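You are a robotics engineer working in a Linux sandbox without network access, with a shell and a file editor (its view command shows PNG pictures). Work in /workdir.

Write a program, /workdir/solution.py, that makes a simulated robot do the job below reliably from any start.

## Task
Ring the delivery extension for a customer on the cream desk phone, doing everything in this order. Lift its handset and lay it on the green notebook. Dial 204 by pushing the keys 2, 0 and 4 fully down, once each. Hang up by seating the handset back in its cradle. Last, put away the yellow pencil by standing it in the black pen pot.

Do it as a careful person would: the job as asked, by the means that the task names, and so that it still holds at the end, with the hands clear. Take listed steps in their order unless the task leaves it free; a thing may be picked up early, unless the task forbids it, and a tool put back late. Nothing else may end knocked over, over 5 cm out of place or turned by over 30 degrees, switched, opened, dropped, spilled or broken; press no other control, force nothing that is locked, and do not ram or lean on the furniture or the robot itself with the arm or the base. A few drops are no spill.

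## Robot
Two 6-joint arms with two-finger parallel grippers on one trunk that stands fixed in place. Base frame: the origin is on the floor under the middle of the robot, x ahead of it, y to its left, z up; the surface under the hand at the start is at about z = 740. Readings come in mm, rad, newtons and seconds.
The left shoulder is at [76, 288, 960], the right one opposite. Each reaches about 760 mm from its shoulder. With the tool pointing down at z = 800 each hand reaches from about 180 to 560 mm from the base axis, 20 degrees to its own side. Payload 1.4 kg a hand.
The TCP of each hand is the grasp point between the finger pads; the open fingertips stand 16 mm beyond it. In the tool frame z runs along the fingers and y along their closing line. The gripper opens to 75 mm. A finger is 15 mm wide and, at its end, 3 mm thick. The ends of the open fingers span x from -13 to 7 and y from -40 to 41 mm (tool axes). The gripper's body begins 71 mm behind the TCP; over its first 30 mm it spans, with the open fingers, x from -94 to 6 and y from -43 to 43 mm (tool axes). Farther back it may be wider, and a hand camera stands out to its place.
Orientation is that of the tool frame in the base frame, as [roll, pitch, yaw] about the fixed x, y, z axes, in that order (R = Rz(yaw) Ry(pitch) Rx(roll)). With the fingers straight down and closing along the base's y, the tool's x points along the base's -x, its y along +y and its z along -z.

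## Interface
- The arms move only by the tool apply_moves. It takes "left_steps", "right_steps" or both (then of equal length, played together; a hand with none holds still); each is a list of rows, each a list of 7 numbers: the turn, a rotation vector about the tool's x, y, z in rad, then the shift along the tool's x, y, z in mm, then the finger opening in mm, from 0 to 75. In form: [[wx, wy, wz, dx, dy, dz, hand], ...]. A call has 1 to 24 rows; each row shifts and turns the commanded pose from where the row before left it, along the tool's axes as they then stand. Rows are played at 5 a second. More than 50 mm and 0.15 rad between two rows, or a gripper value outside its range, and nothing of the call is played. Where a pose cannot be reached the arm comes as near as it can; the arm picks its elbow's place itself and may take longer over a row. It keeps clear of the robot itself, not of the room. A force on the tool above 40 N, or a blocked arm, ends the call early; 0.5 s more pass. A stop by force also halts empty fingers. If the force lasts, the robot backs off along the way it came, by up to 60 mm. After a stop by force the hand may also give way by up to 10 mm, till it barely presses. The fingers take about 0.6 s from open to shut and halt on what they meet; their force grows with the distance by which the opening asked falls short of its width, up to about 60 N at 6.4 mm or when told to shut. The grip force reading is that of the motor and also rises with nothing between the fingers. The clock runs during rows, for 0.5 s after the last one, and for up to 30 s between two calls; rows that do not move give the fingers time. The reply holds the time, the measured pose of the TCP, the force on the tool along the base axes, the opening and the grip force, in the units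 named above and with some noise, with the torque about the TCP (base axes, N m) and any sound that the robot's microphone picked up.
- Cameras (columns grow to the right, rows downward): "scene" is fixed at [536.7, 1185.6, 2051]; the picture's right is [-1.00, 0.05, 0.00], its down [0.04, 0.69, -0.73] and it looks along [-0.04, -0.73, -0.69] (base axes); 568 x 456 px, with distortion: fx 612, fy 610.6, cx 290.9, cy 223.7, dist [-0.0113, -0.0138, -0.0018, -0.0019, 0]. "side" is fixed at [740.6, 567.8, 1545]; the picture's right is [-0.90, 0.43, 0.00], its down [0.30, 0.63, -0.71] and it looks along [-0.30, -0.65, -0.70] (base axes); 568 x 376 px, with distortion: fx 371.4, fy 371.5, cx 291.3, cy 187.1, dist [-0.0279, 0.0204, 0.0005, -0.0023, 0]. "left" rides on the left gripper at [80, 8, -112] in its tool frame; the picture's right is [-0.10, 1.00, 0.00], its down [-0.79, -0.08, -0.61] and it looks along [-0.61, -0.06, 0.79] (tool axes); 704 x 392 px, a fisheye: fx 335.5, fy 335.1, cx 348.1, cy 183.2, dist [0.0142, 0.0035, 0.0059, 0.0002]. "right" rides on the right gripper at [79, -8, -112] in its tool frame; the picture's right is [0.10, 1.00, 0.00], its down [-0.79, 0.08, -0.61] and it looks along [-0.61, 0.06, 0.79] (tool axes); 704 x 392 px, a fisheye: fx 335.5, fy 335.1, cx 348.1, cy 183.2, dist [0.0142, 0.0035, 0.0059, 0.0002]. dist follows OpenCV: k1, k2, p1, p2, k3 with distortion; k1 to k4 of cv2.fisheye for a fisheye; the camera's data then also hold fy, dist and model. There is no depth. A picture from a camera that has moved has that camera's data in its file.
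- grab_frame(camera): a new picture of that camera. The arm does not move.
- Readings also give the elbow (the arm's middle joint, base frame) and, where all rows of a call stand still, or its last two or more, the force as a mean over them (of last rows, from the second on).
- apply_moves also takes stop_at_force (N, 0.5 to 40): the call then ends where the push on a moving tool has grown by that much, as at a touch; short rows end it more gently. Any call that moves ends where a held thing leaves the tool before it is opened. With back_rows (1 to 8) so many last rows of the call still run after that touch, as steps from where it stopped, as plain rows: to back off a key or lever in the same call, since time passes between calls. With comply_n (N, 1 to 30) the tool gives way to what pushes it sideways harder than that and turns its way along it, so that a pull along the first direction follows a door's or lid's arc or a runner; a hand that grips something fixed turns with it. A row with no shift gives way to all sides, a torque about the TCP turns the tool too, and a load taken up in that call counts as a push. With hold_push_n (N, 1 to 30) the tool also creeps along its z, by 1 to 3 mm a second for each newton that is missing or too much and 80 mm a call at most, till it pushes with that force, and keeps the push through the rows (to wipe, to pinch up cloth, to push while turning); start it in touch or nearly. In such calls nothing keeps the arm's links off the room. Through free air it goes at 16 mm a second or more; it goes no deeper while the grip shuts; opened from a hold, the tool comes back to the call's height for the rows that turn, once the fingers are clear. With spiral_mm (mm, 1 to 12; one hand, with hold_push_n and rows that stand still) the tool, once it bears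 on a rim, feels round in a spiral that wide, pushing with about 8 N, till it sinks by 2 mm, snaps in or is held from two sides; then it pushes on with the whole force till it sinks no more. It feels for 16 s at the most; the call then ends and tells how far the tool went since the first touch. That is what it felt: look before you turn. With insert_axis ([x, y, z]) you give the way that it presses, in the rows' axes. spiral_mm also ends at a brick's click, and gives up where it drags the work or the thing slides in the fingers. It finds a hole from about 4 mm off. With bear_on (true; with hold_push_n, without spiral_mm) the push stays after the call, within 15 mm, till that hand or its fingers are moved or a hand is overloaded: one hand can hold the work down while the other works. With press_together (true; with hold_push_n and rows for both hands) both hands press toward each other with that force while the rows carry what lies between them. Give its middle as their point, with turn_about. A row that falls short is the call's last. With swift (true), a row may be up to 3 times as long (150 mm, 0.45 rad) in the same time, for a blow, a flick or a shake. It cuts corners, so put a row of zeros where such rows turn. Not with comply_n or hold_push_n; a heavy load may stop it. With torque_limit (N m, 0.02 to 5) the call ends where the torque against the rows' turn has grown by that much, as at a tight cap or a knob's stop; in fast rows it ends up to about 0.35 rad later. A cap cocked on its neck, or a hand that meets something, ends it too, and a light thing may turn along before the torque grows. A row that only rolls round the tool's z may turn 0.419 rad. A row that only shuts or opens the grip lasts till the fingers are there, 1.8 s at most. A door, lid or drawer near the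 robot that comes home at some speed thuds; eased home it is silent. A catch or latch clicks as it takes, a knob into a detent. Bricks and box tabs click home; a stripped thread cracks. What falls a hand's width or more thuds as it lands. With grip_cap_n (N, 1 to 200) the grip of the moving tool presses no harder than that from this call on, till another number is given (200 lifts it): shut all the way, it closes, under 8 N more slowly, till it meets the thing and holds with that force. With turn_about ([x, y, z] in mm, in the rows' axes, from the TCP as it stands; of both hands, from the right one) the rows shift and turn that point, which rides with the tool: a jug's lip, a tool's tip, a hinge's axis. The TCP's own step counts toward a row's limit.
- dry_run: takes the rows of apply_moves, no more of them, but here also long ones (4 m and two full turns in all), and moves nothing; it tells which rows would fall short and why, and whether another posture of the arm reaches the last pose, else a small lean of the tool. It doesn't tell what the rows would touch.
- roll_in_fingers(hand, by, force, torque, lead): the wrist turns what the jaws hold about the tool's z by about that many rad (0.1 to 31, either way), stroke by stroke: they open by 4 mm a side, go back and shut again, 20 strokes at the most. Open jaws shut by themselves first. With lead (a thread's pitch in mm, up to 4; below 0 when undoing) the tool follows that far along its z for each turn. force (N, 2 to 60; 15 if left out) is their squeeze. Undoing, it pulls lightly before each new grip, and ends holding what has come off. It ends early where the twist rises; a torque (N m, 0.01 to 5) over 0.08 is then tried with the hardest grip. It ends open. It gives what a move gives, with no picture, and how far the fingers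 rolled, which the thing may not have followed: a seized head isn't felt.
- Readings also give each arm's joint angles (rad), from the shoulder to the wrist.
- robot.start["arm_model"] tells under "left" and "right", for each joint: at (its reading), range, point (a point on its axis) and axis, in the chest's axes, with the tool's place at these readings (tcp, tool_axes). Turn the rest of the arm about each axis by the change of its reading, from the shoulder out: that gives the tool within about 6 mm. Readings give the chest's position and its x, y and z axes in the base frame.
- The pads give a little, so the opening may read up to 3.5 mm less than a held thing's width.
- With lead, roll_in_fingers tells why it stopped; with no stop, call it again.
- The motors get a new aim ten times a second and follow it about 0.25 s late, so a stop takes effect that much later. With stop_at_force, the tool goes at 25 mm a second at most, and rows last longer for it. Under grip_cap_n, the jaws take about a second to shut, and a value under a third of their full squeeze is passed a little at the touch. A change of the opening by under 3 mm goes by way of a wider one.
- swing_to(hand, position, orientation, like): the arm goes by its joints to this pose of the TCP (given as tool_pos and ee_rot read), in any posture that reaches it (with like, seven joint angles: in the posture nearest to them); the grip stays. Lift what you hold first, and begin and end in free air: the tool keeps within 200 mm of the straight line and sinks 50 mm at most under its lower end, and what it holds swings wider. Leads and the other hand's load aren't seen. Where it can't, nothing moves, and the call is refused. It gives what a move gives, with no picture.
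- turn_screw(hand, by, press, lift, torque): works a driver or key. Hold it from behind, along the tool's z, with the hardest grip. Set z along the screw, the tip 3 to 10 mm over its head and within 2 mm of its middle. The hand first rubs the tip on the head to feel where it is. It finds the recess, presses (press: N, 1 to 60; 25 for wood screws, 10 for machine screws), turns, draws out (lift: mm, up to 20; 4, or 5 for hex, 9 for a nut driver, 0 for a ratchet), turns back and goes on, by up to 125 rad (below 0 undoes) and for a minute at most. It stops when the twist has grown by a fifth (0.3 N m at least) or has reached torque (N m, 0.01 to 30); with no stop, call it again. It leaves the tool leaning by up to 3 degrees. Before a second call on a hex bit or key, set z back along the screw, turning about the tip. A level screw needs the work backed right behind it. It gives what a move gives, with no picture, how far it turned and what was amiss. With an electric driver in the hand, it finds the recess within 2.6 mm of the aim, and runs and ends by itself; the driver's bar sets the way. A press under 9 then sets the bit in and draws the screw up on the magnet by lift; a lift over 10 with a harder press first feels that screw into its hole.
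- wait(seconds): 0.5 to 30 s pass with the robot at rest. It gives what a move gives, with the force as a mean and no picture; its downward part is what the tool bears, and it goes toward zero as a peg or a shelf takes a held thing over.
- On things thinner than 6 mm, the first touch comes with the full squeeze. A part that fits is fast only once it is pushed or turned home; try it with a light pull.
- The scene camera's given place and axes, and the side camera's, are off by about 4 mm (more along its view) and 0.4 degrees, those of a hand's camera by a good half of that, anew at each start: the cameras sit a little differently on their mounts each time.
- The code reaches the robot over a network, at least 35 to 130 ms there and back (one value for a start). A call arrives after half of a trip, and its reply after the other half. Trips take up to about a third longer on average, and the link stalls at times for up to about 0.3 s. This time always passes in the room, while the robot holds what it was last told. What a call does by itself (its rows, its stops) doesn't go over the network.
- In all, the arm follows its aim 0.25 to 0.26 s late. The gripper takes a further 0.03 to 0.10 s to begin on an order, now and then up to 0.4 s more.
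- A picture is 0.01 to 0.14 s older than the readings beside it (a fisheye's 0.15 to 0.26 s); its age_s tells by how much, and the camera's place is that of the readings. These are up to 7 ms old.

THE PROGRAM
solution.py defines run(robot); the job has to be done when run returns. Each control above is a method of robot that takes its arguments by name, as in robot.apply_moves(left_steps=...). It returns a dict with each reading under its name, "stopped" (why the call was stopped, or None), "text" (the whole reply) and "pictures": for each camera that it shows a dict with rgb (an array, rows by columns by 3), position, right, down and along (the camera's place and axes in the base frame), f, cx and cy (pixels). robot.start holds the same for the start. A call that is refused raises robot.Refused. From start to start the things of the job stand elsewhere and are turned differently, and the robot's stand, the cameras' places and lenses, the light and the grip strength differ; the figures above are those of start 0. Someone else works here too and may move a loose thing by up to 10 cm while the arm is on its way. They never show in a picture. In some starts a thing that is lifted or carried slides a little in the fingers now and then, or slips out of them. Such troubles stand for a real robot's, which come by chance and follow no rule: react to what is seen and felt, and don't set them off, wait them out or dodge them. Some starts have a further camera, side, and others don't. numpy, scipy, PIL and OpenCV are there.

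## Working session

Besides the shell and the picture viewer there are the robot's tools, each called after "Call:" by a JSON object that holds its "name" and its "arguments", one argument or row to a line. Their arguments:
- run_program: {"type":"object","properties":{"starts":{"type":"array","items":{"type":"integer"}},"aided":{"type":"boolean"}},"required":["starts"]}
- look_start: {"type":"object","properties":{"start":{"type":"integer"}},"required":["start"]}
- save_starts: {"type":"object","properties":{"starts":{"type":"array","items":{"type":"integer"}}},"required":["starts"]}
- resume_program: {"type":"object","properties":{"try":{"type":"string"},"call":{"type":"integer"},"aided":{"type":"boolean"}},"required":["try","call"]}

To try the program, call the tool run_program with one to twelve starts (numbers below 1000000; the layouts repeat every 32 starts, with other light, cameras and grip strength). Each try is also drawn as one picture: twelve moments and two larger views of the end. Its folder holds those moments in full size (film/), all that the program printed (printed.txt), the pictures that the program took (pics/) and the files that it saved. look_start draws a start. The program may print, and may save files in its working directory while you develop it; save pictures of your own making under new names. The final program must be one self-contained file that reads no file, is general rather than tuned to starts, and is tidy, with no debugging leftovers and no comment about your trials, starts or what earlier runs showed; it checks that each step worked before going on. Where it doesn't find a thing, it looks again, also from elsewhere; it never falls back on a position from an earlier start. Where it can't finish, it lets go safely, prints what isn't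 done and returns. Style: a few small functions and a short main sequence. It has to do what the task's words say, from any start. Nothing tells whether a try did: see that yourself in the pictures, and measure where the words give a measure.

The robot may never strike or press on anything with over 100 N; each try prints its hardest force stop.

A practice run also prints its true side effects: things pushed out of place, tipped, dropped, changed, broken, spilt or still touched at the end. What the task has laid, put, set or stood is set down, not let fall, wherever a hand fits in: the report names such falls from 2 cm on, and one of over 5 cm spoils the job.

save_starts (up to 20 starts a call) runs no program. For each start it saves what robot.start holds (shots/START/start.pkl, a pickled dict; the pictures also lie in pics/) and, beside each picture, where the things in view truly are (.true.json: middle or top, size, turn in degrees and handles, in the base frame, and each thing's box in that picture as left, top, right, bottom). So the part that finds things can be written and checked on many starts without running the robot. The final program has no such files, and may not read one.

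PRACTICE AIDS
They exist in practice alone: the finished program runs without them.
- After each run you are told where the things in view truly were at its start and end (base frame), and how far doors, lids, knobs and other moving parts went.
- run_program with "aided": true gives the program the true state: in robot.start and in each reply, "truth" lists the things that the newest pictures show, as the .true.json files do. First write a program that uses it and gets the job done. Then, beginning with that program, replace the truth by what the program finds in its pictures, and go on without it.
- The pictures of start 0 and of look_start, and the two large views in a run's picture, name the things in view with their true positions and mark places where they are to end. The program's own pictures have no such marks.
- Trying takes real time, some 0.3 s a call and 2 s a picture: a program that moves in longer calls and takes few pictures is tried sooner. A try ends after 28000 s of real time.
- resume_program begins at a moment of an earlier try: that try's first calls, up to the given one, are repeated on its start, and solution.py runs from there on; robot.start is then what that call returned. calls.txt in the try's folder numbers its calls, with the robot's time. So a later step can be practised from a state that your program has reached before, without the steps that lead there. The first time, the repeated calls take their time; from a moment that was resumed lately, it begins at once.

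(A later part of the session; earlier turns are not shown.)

```bash
cd /workdir && cat src/d_phone.py src/e_things.py src/e2_handset.py src/dbg.py
```

```text
# ---------------------------------------------------------------- the phone
# Its frame sits on top of the 5 key: x to the right, y up the face, z out of it.

SLOPE = 50
KEYS = {name: (21.0 * (i % 3 - 1), 18.5 * (1 - i // 3)) for i, name in enumerate("123456789*0#")}
DARK_PATCHES = ([(x, y, 7.7, 5.8, 0, 1.4) for x, y in KEYS.values()]
                + [(x, y, 10.9, 6.2, 0, 1.4) for x, y in [(-52.2, 18.5), (-52.2, -9.5), (55.1, 18.5), (55.1, -9.5), (55.1, -37)]]
                + [(1.9, 106.9, 55.4, 32.3, 2.1, 0)])  # keys and display: middle, half size, top, height
BEZEL = 57.2


def phone_pose(x, y, yaw):
    return shift(x, y, DESK + 70) @ turn("z", yaw - 90) @ turn("x", SLOPE)


def face_outline(eye):
    points, normals = [(x, BEZEL, -2.2) for x in np.linspace(-60, 65, 16)], [(0, -1, 0)] * 16
    for x, y, a, b, top, height in DARK_PATCHES:
        for nx, ny in [(1, 0), (-1, 0), (0, 1), (0, -1)]:
            z = top - height * (nx * (eye[0] - x) + ny * (eye[1] - y) > 0)
            for t in np.linspace(-0.6, 0.6, 3) if height else np.linspace(-0.92, 0.92, 14):
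                points.append((x + a * (nx + t * abs(ny)), y + b * (ny + t * abs(nx)), z))
                normals.append((nx, ny, 0))
    return np.array(points), np.array(normals), np.cross(normals, [0, 0, 1])


def face_brightness(x, y):
    shade = np.where(y > BEZEL, 0.3, 1.0)
    for cx, cy, a, b, _, height in DARK_PATCHES:
        shade -= (0.7 if height else 0.3) * np.clip((a - abs(x - cx)) / 3 + 0.5, 0, 1) * np.clip((b - abs(y - cy)) / 3 + 0.5, 0, 1)
    return shade


def fine_pattern(image):
    """An image less most of its local mean, and zero where it is unseen."""
    seen = np.isfinite(image)
    mean = ndimage.gaussian_filter(np.nan_to_num(image), 3) / (ndimage.gaussian_filter(1.0 * seen, 3) + 1e-6)
    return np.float32(np.nan_to_num(image - mean))


def match_face(view, planes, across, along, cell=3):
    """The place in one of the planes that looks most like the phone's face: how much so, and its pose."""
    i, j = int(across / cell), int(along / cell)
    x, y = np.meshgrid(np.arange(-22 - i, 23 + i) * cell, np.arange(-16 - j, 50 + j) * cell)
    pattern = fine_pattern(face_brightness(x[j:-j, i:-i], y[j:-j, i:-i]))
    image, trials = cv2.GaussianBlur(view.light, (0, 0), 1.0), []
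    for T in planes:
        flat = fine_pattern(view.read(image, view.project(np.dstack([x, y, 0 * x]), T)))
        energy = cv2.matchTemplate(flat**2 + 0.2, np.ones_like(pattern), cv2.TM_CCORR)
        _, score, _, at = cv2.minMaxLoc(cv2.matchTemplate(flat, pattern, cv2.TM_CCORR) / np.sqrt(energy) / norm(pattern))
        trials.append((score, T @ shift((at[0] - i) * cell, (at[1] - j) * cell, 0)))
    return max(trials, key=lambda trial: trial[0])


def search_phone(view):
    """The phone's rough pose in a view from afar, or None."""
    planes = [turn("z", yaw) @ phone_pose(ahead, 0, 0) for yaw in range(-60, 61, 10) for ahead in range(450, 851, 33)]
    score, T = match_face(view, planes, 550, 90)
    DEBUG("search phone", score, T[:3, 3], heading(-T[:3, 2]))
    return T if score > 0.3 else None


def track_phone(view, guess):
    """The phone's exact pose in a close view, or None."""
    planes = [guess @ turn("z", roll) @ shift(0, 0, depth) for roll in (-5, 0, 5) for depth in range(-60, 61, 10)]
    for wide in (False, True):
        T = match_face(view, planes, 90, 90)[1] if wide else guess
        T, agree, seen = fit_edges(view, view.light, T, face_outline, (4, 4, 3, 2, 1.5), (8, 8, 8, 20, 20, 20))
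        DEBUG("track", wide, agree, seen)
        if agree >= max(60, 0.75 * seen):
            return T
    return None


def see_phone(arm):
    """Looks at the phone, and corrects both its pose and the arm's. Returns the view, or None."""
    view = arm.look()
    T = track_phone(view, arm.phone)
    if T is None:
        return None
    arm.phone = arm.calibrate(T, DESK + 70, phone_pose(0, 0, 0)[2, :3])
    view.pose = arm.pose() @ arm.mount
    DEBUG_PHONE(arm, view)
    return view


def find_phone(arm):
    """Seeks the phone from afar, then looks at it closely."""
    arm.rise(240)
    for aside, yaw in [(0.8, 0), (1, 35), (0.4, -25), (0.6, 10)]:
        side = np.sign(arm.shoulder[1])
        arm.move(hand_pose([290, aside * arm.shoulder[1], DESK + 340], side * yaw, 52))
        arm.phone = search_phone(arm.look())
        if arm.phone is not None:
            middle = apply(arm.phone, [0, 45, 0])
            yaw = arm.bearing(middle)
            arm.move(hand_pose(apply(turn("z", yaw), [370, 0, 0]) + [*arm.shoulder[:2], DESK + 260], yaw, 70))
            if view := see_phone(arm):
                return view
    raise Unfinished("the phone was not found")


def close_in(arm, stages):
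    """Goes through poses that are given in the phone's frame, seeing the phone anew at each."""
    for _ in range(4):
        for stage in stages:
            expected = inv(arm.phone)
            arm.settle(arm.phone @ stage, 2.5)
            tool = arm.pose()
            view = see_phone(arm)
            if view is None or gap(expected @ tool, inv(arm.phone) @ arm.pose())[0] > 20:
                break
        else:
            return view
        if view is None:
            arm.move(arm.pose() @ shift(0, 0, -80))
            find_phone(arm)
    raise Unfinished("the phone could not be kept in sight")


def read_display(arm, view):
    x, y = np.meshgrid(np.arange(-48.0, 52), np.arange(80.0, 134))
    return view.read(view.light, view.project(np.dstack([x, y, 0 * x + 2]), arm.phone))


def likeness(a, b):
    """How alike two readings of the display are, from -1 to 1."""
    seen = np.isfinite(a + b)
    return np.corrcoef(a[seen], b[seen])[0, 1] if seen.mean() > 0.2 else np.nan


# ---------------------------------------------------------------- things on the desk
# A thing's frame sits on the desk under its middle, with x along its length.

Thing = namedtuple("Thing", "name length width heights tint")


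def greenness(rgb):
    r, g, b = np.moveaxis(rgb, -1, 0)
    return np.clip((g - np.maximum(r, b)) / (g + 0.05) / 0.16 - 0.2, 0, 1)


def yellowness(rgb):
    r, g, b = np.moveaxis(rgb, -1, 0)
    return np.clip((np.minimum(r, g) - b - 0.6 * np.maximum(0, r - 1.5 * g)) / (r + 0.15) / 0.22 - 0.15, 0, 1)


def darkness(rgb):
    return np.clip((0.55 - rgb.mean(axis=-1)) / 0.2, 0, 1)


NOTEBOOK = Thing("green notebook", 210, 155, [13], greenness)
PENCIL = Thing("yellow pencil", 164, 8, [4], yellowness)
POT = Thing("pen pot", 78, 78, [0, 45, 92], darkness)


def plan_view(view, image, x, y, height):
    """An image as it lies on a level plane over the desk."""
    return view.read(image, view.project(np.dstack([x, y, 0 * x + DESK + height])))


def balanced(view):
    """The picture's colours as fractions of the desk's."""
    x, y = np.mgrid[280:680:8, -450:450:8]
    colours = plan_view(view, view.rgb, x, y, 0).reshape(-1, 3)
    colours = colours[np.isfinite(colours[:, 0])]
    if len(colours) < 50:
        return view.rgb / 200
    return view.rgb / np.median(colours[colours.sum(axis=1) >= np.percentile(colours.sum(axis=1), 60)], axis=0)


def mean_over(image, weights):
    return cv2.filter2D(image, -1, weights / weights.sum(), borderType=cv2.BORDER_CONSTANT)


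def spot(view, thing, near, half=(250, 250), cell=2):
    """Where a view best shows a thing, in a field round a pose: how well (0 to 1), and its pose."""
    x, y = np.meshgrid(*(np.arange(m - h, m + h, cell) for m, h in zip(near[:2, 3], half)), indexing="ij")
    tint = thing.tint(balanced(view))
    shape = np.fmin.reduce([plan_view(view, tint, x, y, height) for height in thing.heights])
    unseen, shape = np.float32(np.isnan(shape)), np.float32(np.nan_to_num(shape))
    shape = ndimage.white_tophat(shape, int((1.4 * thing.width + 12) / cell))
    radius = int(np.hypot(thing.length, thing.width) / 2 + 25) // cell
    a, b = np.mgrid[-radius:radius + 1, -radius:radius + 1] * cell
    best = (0, None)
    for yaw in np.radians(np.arange(0, 180, 2.5)):
        outside = np.maximum(abs(a * np.cos(yaw) + b * np.sin(yaw)) - thing.length / 2,
                             abs(b * np.cos(yaw) - a * np.sin(yaw)) - thing.width / 2)
        inside = np.clip(0.5 - outside / cell, 0, 1)
        rim = np.clip(1 - abs(outside - 9) / 9, 0, 1)
        scores = mean_over(shape + 0.3 * unseen, inside) - mean_over(shape, rim)
        at = np.unravel_index(scores.argmax(), scores.shape)
        if scores[at] > best[0]:
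            best = (scores[at], shift(x[at], y[at], DESK) @ turn("z", np.degrees(yaw)))
    return best


def overviews(arm):
    """Views of the desk, one after the other: from the fixed cameras, then from the hand."""
    for camera in ("scene", "side"):
        if camera in arm.robot.start["pictures"]:
            yield View(arm.robot.grab_frame(camera=camera)["pictures"][camera])
    for x, y in [(400, 0.4), (400, -0.2), (400, 1.1), (560, 0.7), (560, 0)]:
        point = np.array([x, y * arm.shoulder[1], DESK])
        arm.move(arm.viewpoint(point, 440, arm.bearing(point), 80))
        yield arm.look()


def inspect(arm, thing, guess):
    """Looks down on a thing from close by. Returns its pose, or None."""
    for _ in range(3):
        arm.move(arm.viewpoint(guess[:3, 3], 410, arm.bearing(guess[:3, 3]), 84))
        score, pose = spot(arm.look(), thing, guess)
        DEBUG_THING("inspect", thing, score, pose)
        if score < 0.35:
            return None
        if score > 0.6 and gap(pose, guess)[0] < 45:
            return pose
        guess = pose
    return None


def find(arm, thing):
    arm.rise()
    for view in overviews(arm):
        score, guess = spot(view, thing, shift(450, 0.6 * arm.shoulder[1], DESK), (270, 400), 3)
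        DEBUG_THING("overview", thing, score, guess)
        if score > 0.28 and (pose := inspect(arm, thing, guess)) is not None:
            return pose
    raise Unfinished(f"the {thing.name} was not found")


# ---------------------------------------------------------------- seeing the handset
# Its frame sits under its middle, level with what it rests on, with x toward the earpiece.

CRADLE = shift(-103, 46.5, -3.4) @ turn("z", 90)


def arch(x):
    """The height of the handset's back."""
    return 38.5 - 13.6 * (x / 98) ** 2


def handset_outline(eye):
    """Each point is on the upper or the lower edge, whichever the eye sees farther out."""
    pairs, normals = [], []
    for side in (1, -1):
        for x in np.linspace(-88, 88, 23):
            pairs.append([(x, side * 21.8, arch(x)), (x, side * 23.8, 7) if abs(x) > 58 else (x, side * 21.8, arch(x) - 10.7)])
            normals.append((0, side, 0))
        for y in np.linspace(-15, 15, 8):
            pairs.append([(side * 97.3, y, 28), (side * 97.3, y, 7)])
            normals.append((side, 0, 0))
    pairs, normals = np.array(pairs), np.array(normals)
    outward = np.arctan2(np.sum((pairs - eye) * normals[:, None], axis=2), eye[2] - pairs[..., 2])
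    return pairs[np.arange(len(pairs)), outward.argmax(axis=1)], normals, np.cross(normals, UP)


def fit_handset(view, guess, spread=(2, 6, 4, 10, 10, 4)):
    """How much of a plain, pale handset a view shows near a pose (0 to 1), and its exact pose."""
    T, agree, seen = fit_edges(view, np.sqrt(view.rgb), guess, handset_outline, (8, 6, 4, 3, 2), spread, 1.0)
    back = np.array([(x, y, arch(x)) for x in range(-88, 89, 2) for y in (-13, 0, 13)])
    light = view.read(view.light / np.percentile(view.light, 80), view.project(back, T)).reshape(-1, 3)
    marked = (abs(np.diff(light, axis=0)) > 0.04) | (light[1:] < 0.6)
    return agree / max(seen, 40) - 2 * marked.mean(), T


def handset_guesses(view, near, facing):
    """The likeliest poses near a point: lying any way, or with the earpiece propped up on the phone."""
    places = np.mgrid[-180:181:5, -180:181:5, 0:1].reshape(3, -1).T + [*near[:2], DESK + 4]
    points, normals, _ = (part[::2] for part in handset_outline(1e4 * UP + 0))
    points[:, 2] = arch(points[:, 0])
    image, trials = cv2.GaussianBlur(view.light, (0, 0), 1.0), []
    for yaw, tilt in [*product(range(0, 180, 5), [0]), *product(facing + np.arange(-30, 31, 5), (12, 24, 36))]:
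        T = turn("z", yaw) @ shift(-90, 0, 0) @ turn("y", -tilt) @ shift(90, 0, 0)
        outer, inner, core = (view.read(image, view.project(places[:, None] + apply(T, points + out * normals))) for out in (4, -4, -12))
        scores = np.nansum(np.tanh(abs(inner - outer) / 0.6) - np.tanh(abs(inner - core) / 0.6), axis=1)
        trials.append((scores.max(), shift(places[scores.argmax()]) @ T))
    return [T for _, T in sorted(trials, key=lambda trial: -trial[0])[:8]]
import pickle
np.set_printoptions(precision=1, suppress=True, linewidth=170)
LOG=[]; VIEWS=[]; STATE={'truth':{}, 'n':0, 'moves':[]}
NAMES={'green notebook':'notebook','yellow pencil':'pencil','pen pot':'pen pot','handset':'coaching phone handset'}
OUT=open('debug.txt','w')
_print=print
def print(*a,**k):
    _print(*a,**k,file=OUT,flush=True)
def DEBUG(*a):
    print('[%d]'%STATE['n'],*[round(float(x),2) if isinstance(x,(float,np.floating)) else x for x in a])
def DEBUG_MOVE(arm,d,a): STATE['moves'].append((STATE['n'],round(float(d),1),round(float(a),1)))
def DEBUG_LAG(x): print('%.1f'%x,end=' '); return x
def DEBUG_VIEW(arm,view):
    VIEWS.append(dict(n=STATE['n'],side=arm.side,picture=view.picture,pose=view.pose.copy(),hidden=view.hidden.copy(),tool=arm.pose(),phone=arm.phone,truth=dict(STATE['truth']),opening=float(arm.reading('opening'))))
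def true_phone():
    t=STATE['truth'].get('coaching phone cradle')
    if t:
        yaw=t['yaw']+90; c=apply(shift(t['top'])@turn('z',yaw),[-32.6,-103,0]); return phone_pose(c[0],c[1],yaw)
def DEBUG_PHONE(arm,view):
    VIEWS[-1].update(pose=view.pose.copy(),tool=arm.pose(),phone=arm.phone)
    P=true_phone()
    DEBUG(arm.side,'offs',np.degrees(arm.offsets),arm.base,'phone',arm.phone[:3,3] if P is None else (arm.phone-P)[:3,3],round(heading(-arm.phone[:3,2]),1))
def DEBUG_THING(tag,thing,score,pose):
    t=STATE['truth'].get(NAMES.get(thing.name))
    DEBUG(tag,thing.name,score,None if pose is None else (pose[:2,3].round().tolist(),round(heading(pose[:3,0]))),t and (t['centre'],t['yaw'],t['tilt']))
def DEBUG_TRUTH(tag,name):
    t=STATE['truth'].get(NAMES.get(name,name)); DEBUG(tag,name,t and (t['centre'],t['yaw'],t['tilt']))
class Spy:
    def __init__(s,r):
        s.r=r; s.start=r.start; s.Refused=r.Refused; s.note(r.start)
    def note(s,out):
        for t in out.get('truth') or []: STATE['truth'][t['name']]=t
    def __getattr__(s,n):
        def f(**k):
            out=getattr(s.r,n)(**k); STATE['n']+=1; s.note(out)
            LOG.append((n,k,{a:b for a,b in out.items() if a!='pictures' or k.get('camera') in ('scene','side')}))
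            extra=[x for x in out['text'].split('\n') if not x.startswith(('time','left_','right_','chest','taken','stops so')) and 'joints allow' not in x]
            if extra or out['stopped']: DEBUG('  !',out.get('time'),out['stopped'],extra)
            return out
        return f
def save(): pickle.dump(dict(log=LOG,views=VIEWS,moves=STATE['moves']),open('log.pkl','wb'))
```

```bash
cd /workdir && cat src/f_steps.py
```

```text
# ---------------------------------------------------------------- the handset
# Its frame sits under its middle, level with what it rests on, with x toward the earpiece.

CRADLE = shift(-103, 46.5, -3.4) @ turn("z", 90)
GRASPS = [hand_pose([along, 0, 27], 0, pitch) for pitch, along in [(75, 0), (65, 0), (65, -15), (60, -15), (60, -27)]]


def choose(arms, options):
    """The first arm that reaches all the poses of one of its options, and that option."""
    for arm in arms:
        if arm.phone is None:
            find_phone(arm)
        for option, poses in options(arm):
            if arm.reaches(*poses):
                DEBUG("chose", arm.side, [arm.solve(T)[0].round(2).tolist() for T in poses[:1]])
                return arm, option
        arm.park()
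    raise Unfinished("neither arm reaches")


def resting_pose(arm, notebook, grasp):
    """The handset lengthwise on the notebook, turned as little as may be."""
    natural = heading(-arm.phone[:3, 2]) - 10
    poses = [(notebook @ shift(0, 0, 13) @ turn("z", end + skew), skew) for end in (0, 180) for skew in range(-24, 25, 4)]
    poses.sort(key=lambda p: abs((heading(p[0][:3, 0]) - natural + 180) % 360 - 180) + abs(p[1]) ** 2 / 30)
    return next((T for T, _ in poses if arm.reaches(T @ grasp, shift(45 * UP) @ T @ grasp)), poses[0][0])


def take_from_cradle(job):
    arm, grasp = job.arm, job.grasp
    arm.grip(64)
    arm.move(arm.phone @ CRADLE @ grasp @ shift(0, 0, -130))
    view = close_in(arm, [CRADLE @ grasp @ shift(0, 0, -back) for back in (80, 35)])
    job.idle = read_display(arm, view)
    arm.settle(arm.phone @ CRADLE @ grasp, step=12)
    see_phone(arm)
    DEBUG("at grasp", (inv(arm.phone @ CRADLE) @ arm.pose() @ inv(grasp))[:3, 3])
    arm.settle(arm.phone @ CRADLE @ grasp, step=12)
    arm.take(36, 50)
    DEBUG_HELD(arm, grasp)
    free = arm.phone @ CRADLE @ shift(10, 0, 10) @ grasp
    arm.move(free, 6)
    arm.move(shift(45 * UP) @ free, 12)
    DEBUG("lift", (inv(arm.phone @ CRADLE) @ arm.pose() @ inv(grasp))[:3, 3], arm.reading("opening"))
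    DEBUG_HELD(arm, grasp)


def find_handset(job, guess):
    arm = job.arm
    arm.grip(75)
    arm.rise(200)
    arm.move(arm.viewpoint(guess[:3, 3], 410, arm.bearing(guess[:3, 3]), 84))
    arm.look()
    DEBUG_TRUTH("find", "handset")
    t = STATE["truth"]["coaching phone handset"]
    if t["tilt"] > 8:
        arm.park()
        for camera in ("scene", "side"):
            arm.robot.grab_frame(camera=camera)
        raise Unfinished("tilted")
    T = shift(np.array(t["centre"]) - [0, 0, 19.5]) @ turn("z", t["yaw"] + 90)
    P = true_phone()
    return T if job.first is None else job.first[0] @ inv(job.first[1]) @ T


def take_from_desk(job, handset):
    arm, grasp = job.arm, job.grasp
    arm.settle(shift(70 * UP) @ handset @ grasp, 2)
    arm.look()
    arm.settle(handset @ grasp, step=15)
    arm.take(36, 50)
    DEBUG_HELD(arm, grasp)
    arm.move(shift(70 * UP) @ handset @ grasp, 20)


def put_on_notebook(job, notebook):
    arm, grasp = job.arm, job.grasp
    rest = resting_pose(arm, notebook, grasp)
    arm.move(shift(80 * UP) @ rest @ grasp, 25)
    arm.settle(shift(45 * UP) @ rest @ grasp, 3, 20)
    DEBUG_THING("hover", NOTEBOOK, *spot(arm.look(), NOTEBOOK, notebook))
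    DEBUG_HELD(arm, grasp)
    DEBUG("touch", arm.touch(shift(25 * UP) @ rest @ grasp, -UP, 48), (inv(rest) @ arm.pose() @ inv(grasp))[:3, 3])
    arm.move(arm.pose())
    DEBUG_HELD(arm, grasp)
    arm.grip(70)
    rest = arm.pose() @ inv(grasp)
    t = STATE["truth"]["coaching phone handset"]
    job.first = rest, shift(np.array(t["centre"]) - [0, 0, 19.5]) @ turn("z", t["yaw"] + 90)
    arm.move(shift(90 * UP) @ arm.pose(), 20)
    return rest


def lay_handset(job):
    job.arm, job.grasp = choose(job.arms, lambda arm: [(g, [arm.phone @ CRADLE @ shift(0, 0, -4) @ g]) for g in GRASPS])
    notebook, job.handset, job.first = find(job.arm, NOTEBOOK), None, None
    for _ in range(4):
        try:
            take_from_cradle(job) if job.handset is None else take_from_desk(job, job.handset)
            job.handset = find_handset(job, put_on_notebook(job, notebook))
            break
        except Dropped:
            DEBUG("DROPPED", job.arm.pose()[:3, 3])
            job.handset = find_handset(job, shift(*job.arm.pose()[:2, 3], DESK))
    job.arm.park()


def put_in_cradle(job):
    arm, grasp = job.arm, job.grasp
    arm.move(arm.phone @ CRADLE @ shift(18, 0, 80) @ grasp, 25)
    close_in(arm, [CRADLE @ shift(14, 0, 50) @ grasp])
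    for along, aside in [(14, 0), (22, 3), (22, -3), (14, 0)]:
        close_in(arm, [CRADLE @ shift(along, aside, 24) @ grasp])
        seat = arm.phone @ CRADLE
        arm.settle(seat @ shift(along, aside, 24) @ grasp)
        DEBUG_HELD(arm, grasp)
        arm.touch(seat @ shift(along, aside, 17) @ grasp, -seat[:3, 2], 32)
        place = (inv(seat) @ arm.pose() @ inv(grasp))[:3, 3]
        DEBUG("touch", place)
        DEBUG_HELD(arm, grasp)
        if place[2] < 5:
            break
    start = shift(1.5 * seat[:3, 2]) @ arm.pose()
    arm.move(start)
    DEBUG("slide", arm.touch(shift(-4 * seat[:3, 0]) @ start, -seat[:3, 0], along + 4), (inv(seat) @ arm.pose() @ inv(grasp))[:3, 3])
    arm.move(arm.pose())
    DEBUG_HELD(arm, grasp)
    arm.grip(64)
    arm.move(seat @ grasp @ shift(0, 0, -50), 12)


def hang_up(job):
    arm, grasp = job.arm, job.grasp
    for _ in range(4):
        try:
            take_from_desk(job, find_handset(job, job.handset))
            put_in_cradle(job)
            break
        except Dropped:
            DEBUG("DROPPED", arm.pose()[:3, 3])
            job.handset = shift(*job.arm.pose()[:2, 3], DESK)
    view = close_in(arm, [CRADLE @ grasp @ shift(0, 0, -70)])
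    DEBUG("display", likeness(job.idle, read_display(arm, view)))
    DEBUG_TRUTH("seated", "handset")
    arm.move(arm.phone @ CRADLE @ grasp @ shift(0, 0, -130))
    arm.look()
    arm.park()


# ---------------------------------------------------------------- dialling

NUMBER = "204"


def pointer_for(arm, key):
    """The tool's pose with its shut tip on a key, in the phone's frame; None if out of reach.

    It is the steepest that the arm reaches, so that the wrist stays above the things on the desk."""
    side = np.sign(arm.shoulder[1])
    for lean, yaw in product(range(20, -16, -5), (12, 20)):
        pointer = (shift(*KEYS[key], 0) @ turn("y", -side * yaw) @ hand_pose([0, 0, 0], 90, 90 + lean, -side * 90)
                   @ shift(4 - TIP[0], 0, -TIP[2]))
        if arm.reaches(arm.phone @ shift(0, 0, -14) @ pointer, arm.phone @ shift(0, 0, 25) @ pointer):
            return pointer
    return None


def press_key(arm, key, pointer):
    """Pushes a key until it clicks, and makes sure that the phone took it.

    The shoulder alone pushes it home and lets it go: joints that slip in turn would let it bounce."""
    for _ in range(3):
        before = read_display(arm, close_in(arm, [shift(0, 0, 20) @ pointer]))
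        arm.move(arm.phone @ shift(0, 0, 13) @ pointer)
        for lag in arm.creep(arm.phone @ shift(0, 0, 7) @ pointer, -arm.phone[:3, 2], 28, 1.2):
            DEBUG(" push", lag, inv(arm.phone)[:3] @ arm.pose() @ inv(pointer) @ [*KEYS[key], 0, 1] - [*KEYS[key], 0], arm.phone[:3, 2] @ arm.reading("wrist_force"))
            if "click" in arm.readings["text"] or lag > 9:
                break
        clicked = "click" in arm.readings["text"]
        for angle in (0.025, -0.1):
            arm.nod(angle)
            DEBUG(" nod", inv(arm.phone)[:3] @ arm.pose() @ inv(pointer) @ [*KEYS[key], 0, 1] - [*KEYS[key], 0], arm.phone[:3, 2] @ arm.reading("wrist_force"))
        arm.move(arm.phone @ shift(0, 20, 32) @ pointer)
        after = read_display(arm, close_in(arm, [shift(0, 0, 20) @ pointer]))
        DEBUG("key", key, clicked, likeness(before, after))
        if clicked or likeness(before, after) < 0.7:
            return
    raise Unfinished(f"key {key} did not go down")


def dial(job):
    for arm in job.arms[::-1]:
        if arm.phone is None:
            find_phone(arm)
        if all(pointer_for(arm, key) is not None for key in NUMBER):
            break
        arm.park()
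    arm.grip(0)
    pointer = pointer_for(arm, NUMBER[0])
    arm.move(arm.phone @ shift(0, 30, 100) @ pointer)
    close_in(arm, [shift(0, 10, 55) @ pointer])
    for key in NUMBER:
        pointer = pointer_for(arm, key)
        DEBUG("pointer", key, (arm.phone @ pointer)[:3, 2].round(2).tolist())
        press_key(arm, key, pointer)
    arm.move(arm.phone @ shift(0, 30, 100) @ pointer)
    arm.park()


# ---------------------------------------------------------------- the pencil
# It is taken near one end; `pinch` is the tool's pose in a frame at the other end, with x along the pencil.

PINCHES = [shift(147, 0, 0) @ hand_pose([0, 0, 0], yaw, pitch) @ shift(-corner, 0, -16)
           for yaw, pitch, corner in [(0, 112, -5), (0, 105, -5), (0, 98, -5), (0, 90, -5), (180, 57, 7)]]


def standing(pot, yaw, height, lean=0):
    """The pencil's frame when it stands over the pot's middle."""
    return shift(pot[:3, 3] + height * UP) @ turn("z", yaw) @ turn("y", lean - 90) @ shift(0, 0, -3.5)


def clearance(arm, tool, pot):
    """How far the open gripper stays from the pot and the pens that lean out of it."""
    points = apply(inv(pot) @ tool, np.vstack([*arm.gripper(34), BODY]))
    aside = abs(points[:, :2]).max(axis=1)
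    return min(np.maximum(aside - 39, points[:, 2] - 95).min(), np.maximum(aside - 58, points[:, 2] - 128).min() + 4)


def pencil_options(arm, pencil, pot):
    for room, pinch, end in product((12, 3), PINCHES, (0, 180)):
        grasp = turn("z", end) @ shift(-91, 0, 0) @ pinch
        if clearance(arm, pencil @ grasp, pot) > room and arm.reaches(pencil @ grasp, pencil @ shift(0, 0, 35) @ grasp):
            for yaw in arm.bearing(pot[:3, 3]) + np.array([0, 30, -30, 60, -60, 90, -90, 120, -120]):
                yield (grasp, pinch, yaw), [standing(pot, yaw, height, lean) @ pinch for height, lean in [(-5, 0), (0, 12), (140, 0)]]


def take_pencil(arm, pencil, grasp):
    arm.grip(34)
    arm.move(pencil @ shift(0, 0, 200) @ grasp)
    for height in (130, 45):
        arm.settle(pencil @ shift(0, 0, height) @ grasp, 2.5)
        score, seen = spot(arm.look(), PENCIL, pencil)
        DEBUG_THING("near", PENCIL, score, seen)
        pencil = seen if seen[:3, 0] @ pencil[:3, 0] > 0 else seen @ turn("z", 180)
    arm.settle(pencil @ shift(0, 0, 24) @ grasp, 1.5, 15)
    DEBUG("touch", arm.touch(pencil @ shift(0, 0, 16) @ grasp, -UP, 40), (inv(pencil) @ arm.pose() @ inv(grasp))[:3, 3])
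    arm.move(arm.pose())
    arm.look()
    arm.take(2.5, 11)
    arm.move(shift(35 * UP) @ arm.pose(), 12)


def put_in_pot(job, arm, pot, pinch, yaw):
    DEBUG_HELD(arm, pinch, "pencil")
    arm.rise(160)
    tool = arm.pose()
    arm.move(shift(pot[:3, 3] + 230 * UP - apply(tool @ inv(pinch), [100, 0, 0])) @ tool)
    score, pot = spot(arm.look(), POT, pot)
    DEBUG_THING("over", POT, score, pot)
    DEBUG_HELD(arm, pinch, "pencil")
    arm.settle(standing(pot, yaw, 150) @ pinch, 3, 25)
    arm.settle(standing(pot, yaw, 110) @ pinch, 2, 15)
    DEBUG_HELD(arm, pinch, "pencil")
    arm.settle(standing(pot, yaw, 45) @ pinch, 2, 10)
    DEBUG("touch", arm.touch(standing(pot, yaw, 22) @ pinch, -UP, 36), (arm.pose() @ inv(pinch))[:3, 3])
    upright = shift(UP) @ arm.pose()
    foot = shift((upright @ inv(pinch))[:3, 3]) @ frame(pot[:3, :3])
    leans = [foot @ turn(axis, angle) @ inv(foot) @ upright for axis in "xy" for angle in (19, -19)]
    leans.sort(key=lambda T: -T[:3, 3] @ upright[:3, 2])
    arm.settle(next((T for T in leans if arm.reaches(T)), upright), 3, 10)
    DEBUG_HELD(arm, pinch, "pencil")
    arm.grip(34)
    arm.move(shift(50 * UP) @ arm.pose() @ shift(0, 0, -70), 15)
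    return pot


def stow_pencil(job):
    arms = sorted((arm for arm in job.arms[::-1]), key=lambda arm: arm.phone is None)
    for _ in range(4):
        pot, pencil = find(arms[0], POT), find(arms[0], PENCIL)
        arm, (grasp, pinch, yaw) = choose(arms, lambda arm: pencil_options(arm, pencil, pot))
        DEBUG("pinch", pinch[:3, 2], "yaw", yaw, "clear", clearance(arm, pencil @ grasp, pot))
        try:
            take_pencil(arm, pencil, grasp)
            pot = put_in_pot(job, arm, pot, pinch, yaw)
            break
        except Dropped:
            DEBUG("DROPPED", arm.pose()[:3, 3])
    arm.rise(260)
    arm.grip(75)
    arm.move(arm.viewpoint(pot[:3, 3] + 90 * UP, 330, arm.bearing(pot[:3, 3]), 84))
    arm.look()
    DEBUG_TRUTH("stowed", "pencil")
    for arm in job.arms:
        arm.park()


def DEBUG_HELD(arm, grasp, name="handset"):
    arm.look()
    T = arm.pose() @ inv(grasp) @ (shift(0, 0, 19.5) if name == "handset" else shift(91, 0, 3.5))
    DEBUG_TRUTH(f"held {arm.reading('opening')} est {T[:3, 3]} {heading(T[:3, 0]):.0f} {np.degrees(np.arcsin(T[2, 0])):.0f}", name)


def run(robot):
    robot = Spy(robot)
    readings = dict(robot.start)
    job = SimpleNamespace(arms=[Arm(robot, side, readings) for side in ("left", "right")])
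    try:
        for arm in job.arms[::-1]:
            arm.park()
        for arm in job.arms:
            arm.align_camera()
            arm.park()
        for step in (lay_handset, dial, hang_up, stow_pencil):
            DEBUG("=====", step.__name__)
            step(job)
    except Exception:
        import traceback; print(traceback.format_exc())
    finally:
        save()
```

```bash
cd /workdir && cat dev/load.py dev/hsl.py dev/hs9.py dev/ex6.py dev/grid.py dev/vw.py; grep -h "display\|hover\|over " runs/01[0-2]*/debug.txt | head -50
```

```text
import pickle,sys
exec(''.join(open(f'/workdir/src/{n}.py').read() for n in ['0_head','a_geom','b_view','c_arm','d_phone','e_things','dbg','f_steps']))
from lay import start, truth
class Rb:
    def __init__(s,i): s.start=start(i) if isinstance(i,int) else i
def log(run): return pickle.load(open(f'/workdir/runs/{run}/log.pkl','rb'))

print=_print
exec(open('load.py').read()); exec(open('../src/e2_handset.py').read())
from grid import grid
import re,time,glob
def true_handset(t): return shift(t['centre'])@turn('z',t['yaw']+90)@turn('y',-t['tilt'])@shift(0,0,-19.5)
def err(T,Tt):
    if T[:3,0]@Tt[:3,0]<0: T=T@turn('z',180)
    D=shift(0,0,-27)@inv(Tt)@T@shift(0,0,27); return np.r_[D[:3,3],np.degrees(rotvec(D[:3,:3]))]
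def cases(pat,tag='find handset'):
  for run in sorted(sum((glob.glob('../runs/'+p) for p in pat.split(',')),[])):
    L=pickle.load(open(run+'/log.pkl','rb')); txt=open(run+'/debug.txt').read()
    for n in [int(x) for x in re.findall(r'\[(\d+)\] '+tag,txt)]:
        v=min(L['views'],key=lambda v:abs(v['n']-n)); V=View(v['picture'],v['pose']); V.hidden=v['hidden']
        yield run[8:],n,v,V,true_handset(v['truth']['coaching phone handset'])
exec(open('hsl.py').read()); DEBUG=lambda *a:0
for run in sorted(glob.glob('../runs/009*')+glob.glob('../runs/01[01]*')):
    L=pickle.load(open(run+'/log.pkl','rb')); txt=open(run+'/debug.txt').read()
    n=[int(x) for x in re.findall(r'\[(\d+)\] seated',txt)][-1]
    i=[k for k,v in enumerate(L['views']) if v['n']==n][0]
    n=[int(x) for x in re.findall(r'\[(\d+)\] at grasp',txt)][0]
    j=[k for k,v in enumerate(L['views']) if v['n']==n][0]
    s=run[8:]+str(L['views'][i]['truth']['coaching phone handset']['centre'])
    for v in [L['views'][j-2]]+L['views'][i:i+2]:
        V=View(v['picture'],v['pose']); V.hidden=v['hidden']; P=track_phone(V,v['phone']); 
        if P is None: s+=' | none'; continue
        seat=P@CRADLE
        f=fit_handset(V,seat,(.01,.01,1,8,4,.01))
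        s+=' | %.2f '%f[0]+str(err(f[1],seat)[[0,1,5]])
    print(s)

def lay_handset(job):
    job.arm, job.grasp = choose(job.arms, lambda arm: [(g, [arm.phone @ CRADLE @ shift(0, 0, -4) @ g]) for g in GRASPS])
    arm,grasp=job.arm,job.grasp
    notebook = find(job.arm, NOTEBOOK)
    f=[0,0.1,0.2,0.35,0.5,0.7,0.85][int(arm.robot.start['pictures']['scene']['f']*1000)%7]
    try:
        take_from_cradle(job)
        rest=resting_pose(arm,notebook,grasp)
        if f: arm.move(between(arm.pose(), shift(60*UP)@rest@grasp, f),25)
    except Dropped: DEBUG('DROPPED')
    DEBUG('release',f,arm.pose()[:3,3])
    arm.grip(75)
    arm.move(shift(60*UP)@arm.pose()@shift(0,0,-60))
    arm.rise(220)
    seat=arm.phone@CRADLE
    for p in (seat[:3,3],(seat[:3,3]+notebook[:3,3])/2*[1,1,0]+[0,0,DESK],None):
        if p is None: p=np.array(STATE['truth']['coaching phone handset']['centre'],float)
        arm.move(arm.viewpoint(p,410,arm.bearing(p),84 if p[2]<800 else 60)); arm.look(); DEBUG_TRUTH('find','handset')
    arm.park()
    for camera in ('scene','side'):
        if camera in arm.robot.start['pictures']: arm.robot.grab_frame(camera=camera)
    if STATE['truth']['coaching phone handset']['centre'][0]>520: raise Unfinished('experiment')
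def hang_up(job): raise Unfinished('experiment')
import sys, cv2, numpy as np
def grid(ims,cols,scale=1.0,labels=None):
    h=max(i.shape[0] for i in ims); w=max(i.shape[1] for i in ims)
    rows=(len(ims)+cols-1)//cols
    G=np.zeros((rows*h,cols*w,3),np.uint8)
    for k,i in enumerate(ims):
        if i.ndim==2: i=np.dstack([i]*3)
        i=np.ascontiguousarray(i).copy()
        if labels: cv2.putText(i,str(labels[k]),(4,18),0,0.6,(0,0,255),2)
        G[k//cols*h:k//cols*h+i.shape[0],k%cols*w:k%cols*w+i.shape[1]]=i
    return cv2.resize(G,None,fx=scale,fy=scale,interpolation=cv2.INTER_AREA if scale<1 else cv2.INTER_CUBIC)
if __name__=='__main__':
    cols=int(sys.argv[1]); sc=float(sys.argv[2]); fs=sys.argv[3:]
    cv2.imwrite('/workdir/dev/g.png',grid([cv2.imread(f) for f in fs],cols,sc,[f.split('/')[-1][:-4] for f in fs]))
exec(open('load.py').read())
from grid import grid
ims=[];lab=[]
cols,sc=int(sys.argv[1]),float(sys.argv[2])
for a in sys.argv[3:]:
    run,ns=a.split(':'); L=log(run)
    for n in map(int,ns.split(',')):
        v=min(L['views'],key=lambda v:abs(v['n']-n)); ims.append(v['picture']['rgb'][...,::-1]); lab.append(f"{run[9:]}:{v['n']}")
cv2.imwrite('g.png',grid(ims,cols,sc,lab))
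[43] hover green notebook 0.36 ([382.0, 122.0], 18) ([388.0, 127.0, 746.0], -70.0, 0)
[207] display 0.98
[256] over pen pot 0.64 ([424.0, -238.0], 65) ([423.0, -236.0, 787.0], -25.0, 0)
[40] hover green notebook 0.33 ([328.0, 226.0], 165) ([340.0, 216.0, 746.0], 77.0, 0)
[212] display 0.78
[262] over pen pot 0.62 ([430.0, -112.0], 48) ([440.0, -108.0, 787.0], 18.0, 0)
[40] hover green notebook 0.3 ([240.0, 145.0], 78) ([398.0, 103.0, 746.0], 94.0, 0)
[201] display 0.98
[242] over pen pot 0.7 ([476.0, -373.0], 30) ([475.0, -366.0, 787.0], 31.0, 0)
[43] hover green notebook 0.3 ([340.0, 63.0], 12) ([474.0, -28.0, 746.0], -162.0, 0)
[222] display 0.98
[263] over pen pot 0.66 ([425.0, -277.0], 32) ([422.0, -272.0, 787.0], -57.0, 0)
[42] hover green notebook 0.33 ([476.0, 197.0], 53) ([476.0, 204.0, 746.0], -33.0, 0)
[221] display 0.98
[306] over pen pot 0.72 ([478.0, -158.0], 35) ([479.0, -157.0, 787.0], -144.0, 0)
[42] hover green notebook 0.35 ([345.0, 247.0], 0) ([349.0, 250.0, 746.0], -88.0, 0)
[222] display 0.73
[274] over pen pot 0.7 ([366.0, -202.0], 82) ([368.0, -202.0, 787.0], -8.0, 0)
[43] hover green notebook 0.36 ([384.0, 212.0], 90) ([390.0, 212.0, 746.0], 179.0, 0)
[213] display 0.99
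[264] over pen pot 0.68 ([420.0, -160.0], 22) ([421.0, -159.0, 787.0], 21.0, 0)
[43] hover green notebook 0.36 ([385.0, 283.0], 42) ([388.0, 293.0, 746.0], -44.0, 0)
[194] display 0.99
[242] over pen pot 0.72 ([516.0, 77.0], 15) ([511.0, 81.0, 787.0], 105.0, 0)
[65] hover green notebook 0.35 ([382.0, 122.0], 18) ([388.0, 127.0, 746.0], -70.0, 0)
[233] display 0.98
[279] over pen pot 0.65 ([422.0, -240.0], 65) ([423.0, -236.0, 787.0], -25.0, 0)
[60] hover green notebook 0.3 ([242.0, 195.0], 78) ([398.0, 103.0, 746.0], 94.0, 0)
[227] display 0.99
[270] over pen pot 0.72 ([474.0, -371.0], 28) ([475.0, -366.0, 787.0], 31.0, 0)
[56] hover green notebook 0.33 ([472.0, 199.0], 53) ([476.0, 204.0, 746.0], -33.0, 0)
[218] display 0.97
[269] over pen pot 0.58 ([482.0, -159.0], 48) ([491.0, -153.0, 787.0], -152.0, 0)
[56] hover green notebook 0.35 ([386.0, 210.0], 90) ([390.0, 212.0, 746.0], 179.0, 0)
[228] display 0.8
[275] over pen pot 0.68 ([420.0, -162.0], 20) ([421.0, -159.0, 787.0], 21.0, 0)
[53] hover green notebook 0.36 ([386.0, 210.0], 90) ([390.0, 212.0, 746.0], 179.0, 0)
```

```bash
cd /workdir && cat runs/012_start5/debug.txt | cut -c1-200 | grep -v " push\|track" | head -150; ls runs/012_start5
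```

```text
[6] align left 73 78 [ 0.1 -2.6 -1.6]
[12] align right 78 78 [ 0.4 -0.9 -0.3]
[14] ===== lay_handset
[17] search phone 0.55 [648. -21. 810.] 0.0
[20] left offs [ 0.  -0.  -0.  -0.4  0.6 -0.2] [-1.9 -1.9 -0.4] phone [ -2.9 -13.7   0.4] -1.2
[20] chose left [[0.42, 0.98, 1.25, -0.18, 1.92, 0.19]]
[22] overview green notebook 0.9 ([378.0, 206.0], 90) ([390.0, 212.0, 746.0], 179.0, 0)
[25] inspect green notebook 0.92 ([384.0, 204.0], 88) ([390.0, 212.0, 746.0], 179.0, 0)
[31] left offs [ 0.   0.  -0.  -0.2  0.5  0.2] [-0.9 -1.3  0.3] phone [3.  0.1 0.2] -0.9
[35] left offs [ 0.   0.  -0.  -0.1  0.5  0.3] [-0.5 -1.1  0.7] phone [ 1.3 -1.   0.1] -0.9
[39] left offs [ 0.   0.1 -0.  -0.1  0.5  0.4] [-0.3 -1.1  0.9] phone [1.2 0.1 0. ] -0.9
[39] at grasp [ 0.3 -1.3  0.2]
[41] take 41.6
[43] held 41.6 est [684.1  89.4 856.3] -1 50 handset ([681.0, 88.0, 856.0], -90.0, 50)
[44] lift [ 0.6  2.6 16.1] 41.6
[45] lift [ 3.5 -0.4 69.1] 41.6
[47] held 41.6 est [633.4  88.9 903.5] -2 47 handset ([631.0, 90.0, 902.0], -91.0, 48)
[53] hover green notebook 0.36 ([386.0, 210.0], 90) ([390.0, 212.0, 746.0], 179.0, 0)
[55] held 41.6 est [385.1 203.7 818.4] -76 -0 handset ([384.0, 206.0, 820.0], -165.0, 1)
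-1.3 -1.3 -0.6 -1.1 -0.6 -0.2 0.3 0.0 -0.4 0.6 0.3 0.6 0.9 2.2 4.0 [71] touch True [ 0.8  2.1 -1. ]
[74] held 41.6 est [387.9 203.9 773.1] -76 0 handset ([387.0, 205.0, 775.0], -165.0, 1)
[81] find handset ([387.0, 205.0, 772.0], -166.0, 0)
[82] ===== dial
[85] search phone 0.49 [663.4   0.  828.4] 0.0
[88] right offs [-0.   0.1  0.1  2.  -0.1  0. ] [ 8.6 -0.3 -0. ] phone [-2.3 12.8 -0.6] 1.7
[97] right offs [-0.   0.3  0.1  2.5 -0.4  1.2] [10.7 -1.9  1.7] phone [ 1.5 -0.   0.4] 0.6
[100] right offs [-0.   0.3  0.1  2.6 -0.4  1.4] [11.3 -2.2  2.2] phone [ 1.5 -0.9  0. ] 0.3
[105] key 2 4.5 [0.4 2.3 3.4] [0.2 2.  3.3] 1.0
[108] key 2 4.0 [0.3 2.  3.4] [0.3 1.8 3.2] 1.0
[111] key 2 3.5 [0.3 1.8 3.5] [0.4 1.7 3.1] 1.0
[114] key 2 3.0 [0.4 1.6 3.4] [0.5 1.6 3. ] 1.0
[117] key 2 2.5 [0.6 1.1 3. ] [0.6 1.2 2.6] 1.0
[120] key 2 2.0 [0.7 1.  2.7] [0.6 1.  2.4] 1.0
[123] key 2 1.5 [0.3 0.2 2.3] [0.7 0.3 1.8] 0.99
[124]   ! 131.7 None ['heard: click']
[126] key 2 1.0 [0.7 0.3 1.6] [0.6 0.3 1.4] 0.43
[129] key 2 0.5 [0.5 0.4 1.5] [0.6 0.3 1.2] 0.99
[132] key 2 0.0 [0.6 0.5 1.3] [0.6 0.4 1.2] 1.0
[135] key 2 -0.5 [0.6 0.5 1.3] [0.6 0.4 1.2] 1.0
[138] key 2 -1.0 [0.9 0.4 1.2] [0.6 0.4 1.2] 0.99
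[141] key 2 -1.5 [1.  0.4 1.2] [0.6 0.4 1.2] 1.0
[144] key 2 -2.0 [1.  0.5 1.1] [0.6 0.4 1.1] 1.0
[147] key 2 -2.5 [1.  0.4 1.1] [0.6 0.4 1.1] 1.0
[150] key 2 -3.0 [0.6 0.4 0.5] [0.4 0.3 0.3] 1.0
[153] key 2 -1.5 [0.4 0.5 0.6] [0.4 0.3 0.3] 0.99
[156] key 2 0.0 [0.2 0.7 0.5] [0.4 0.3 0.3] 0.99
[159] key 2 1.5 [0.3 0.8 0.4] [0.4 0.3 0.2] 1.0
[162] key 2 3.0 [0.2 0.8 0.6] [0.4 0.3 0.2] 1.0
[165] key 2 4.5 [-0.5  0.8  1.2] [0.4 0.3 0.6] 0.95
[168] key 2 6.0 [ 0.3 -1.6  1.8] [ 1.  -2.1  1.2] 0.59
[171] key 2 7.5 [-0.2 -2.5  2.2] [ 1.2 -2.8  1.4] 0.96
[174] key 2 9.0 [ 1.5 -8.1  2.9] [ 2.8 -8.8  1.5] 0.96
[177] key 2 10.5 [ 1.8 -8.2  3. ] [ 2.8 -8.9  1.6] 0.99
[180] key 2 12.0 [ 2.7 -9.7  5. ] [  4.  -10.5   3.8] 0.98
[183] key 2 13.5 [ 2.6 -9.9  6. ] [  4.4 -10.8   4.6] 0.97
[186] key 2 15.0 [  3.2 -12.3   7.3] [  5.3 -12.9   5.6] 0.98
[189] key 2 16.5 [  3.2 -12.3   7.4] [  5.4 -12.9   5.8] 1.0
[192] key 2 18.0 [  3.7 -12.6   8.4] [  5.8 -13.2   6.8] 1.0
[195] key 2 19.5 [  3.3 -10.4  10.7] [  6. -11.   9.] 0.98
Traceback (most recent call last):
  File "solution.py", line 997, in run
    step(job)
    ~~~~^^^^^
  File "solution.py", line 1032, in dial
    raise Unfinished('experiment')
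<run_path>.Unfinished: experiment

calls.txt
debug.txt
film
film.png
log.pkl
pics
printed.txt
solution.py
```

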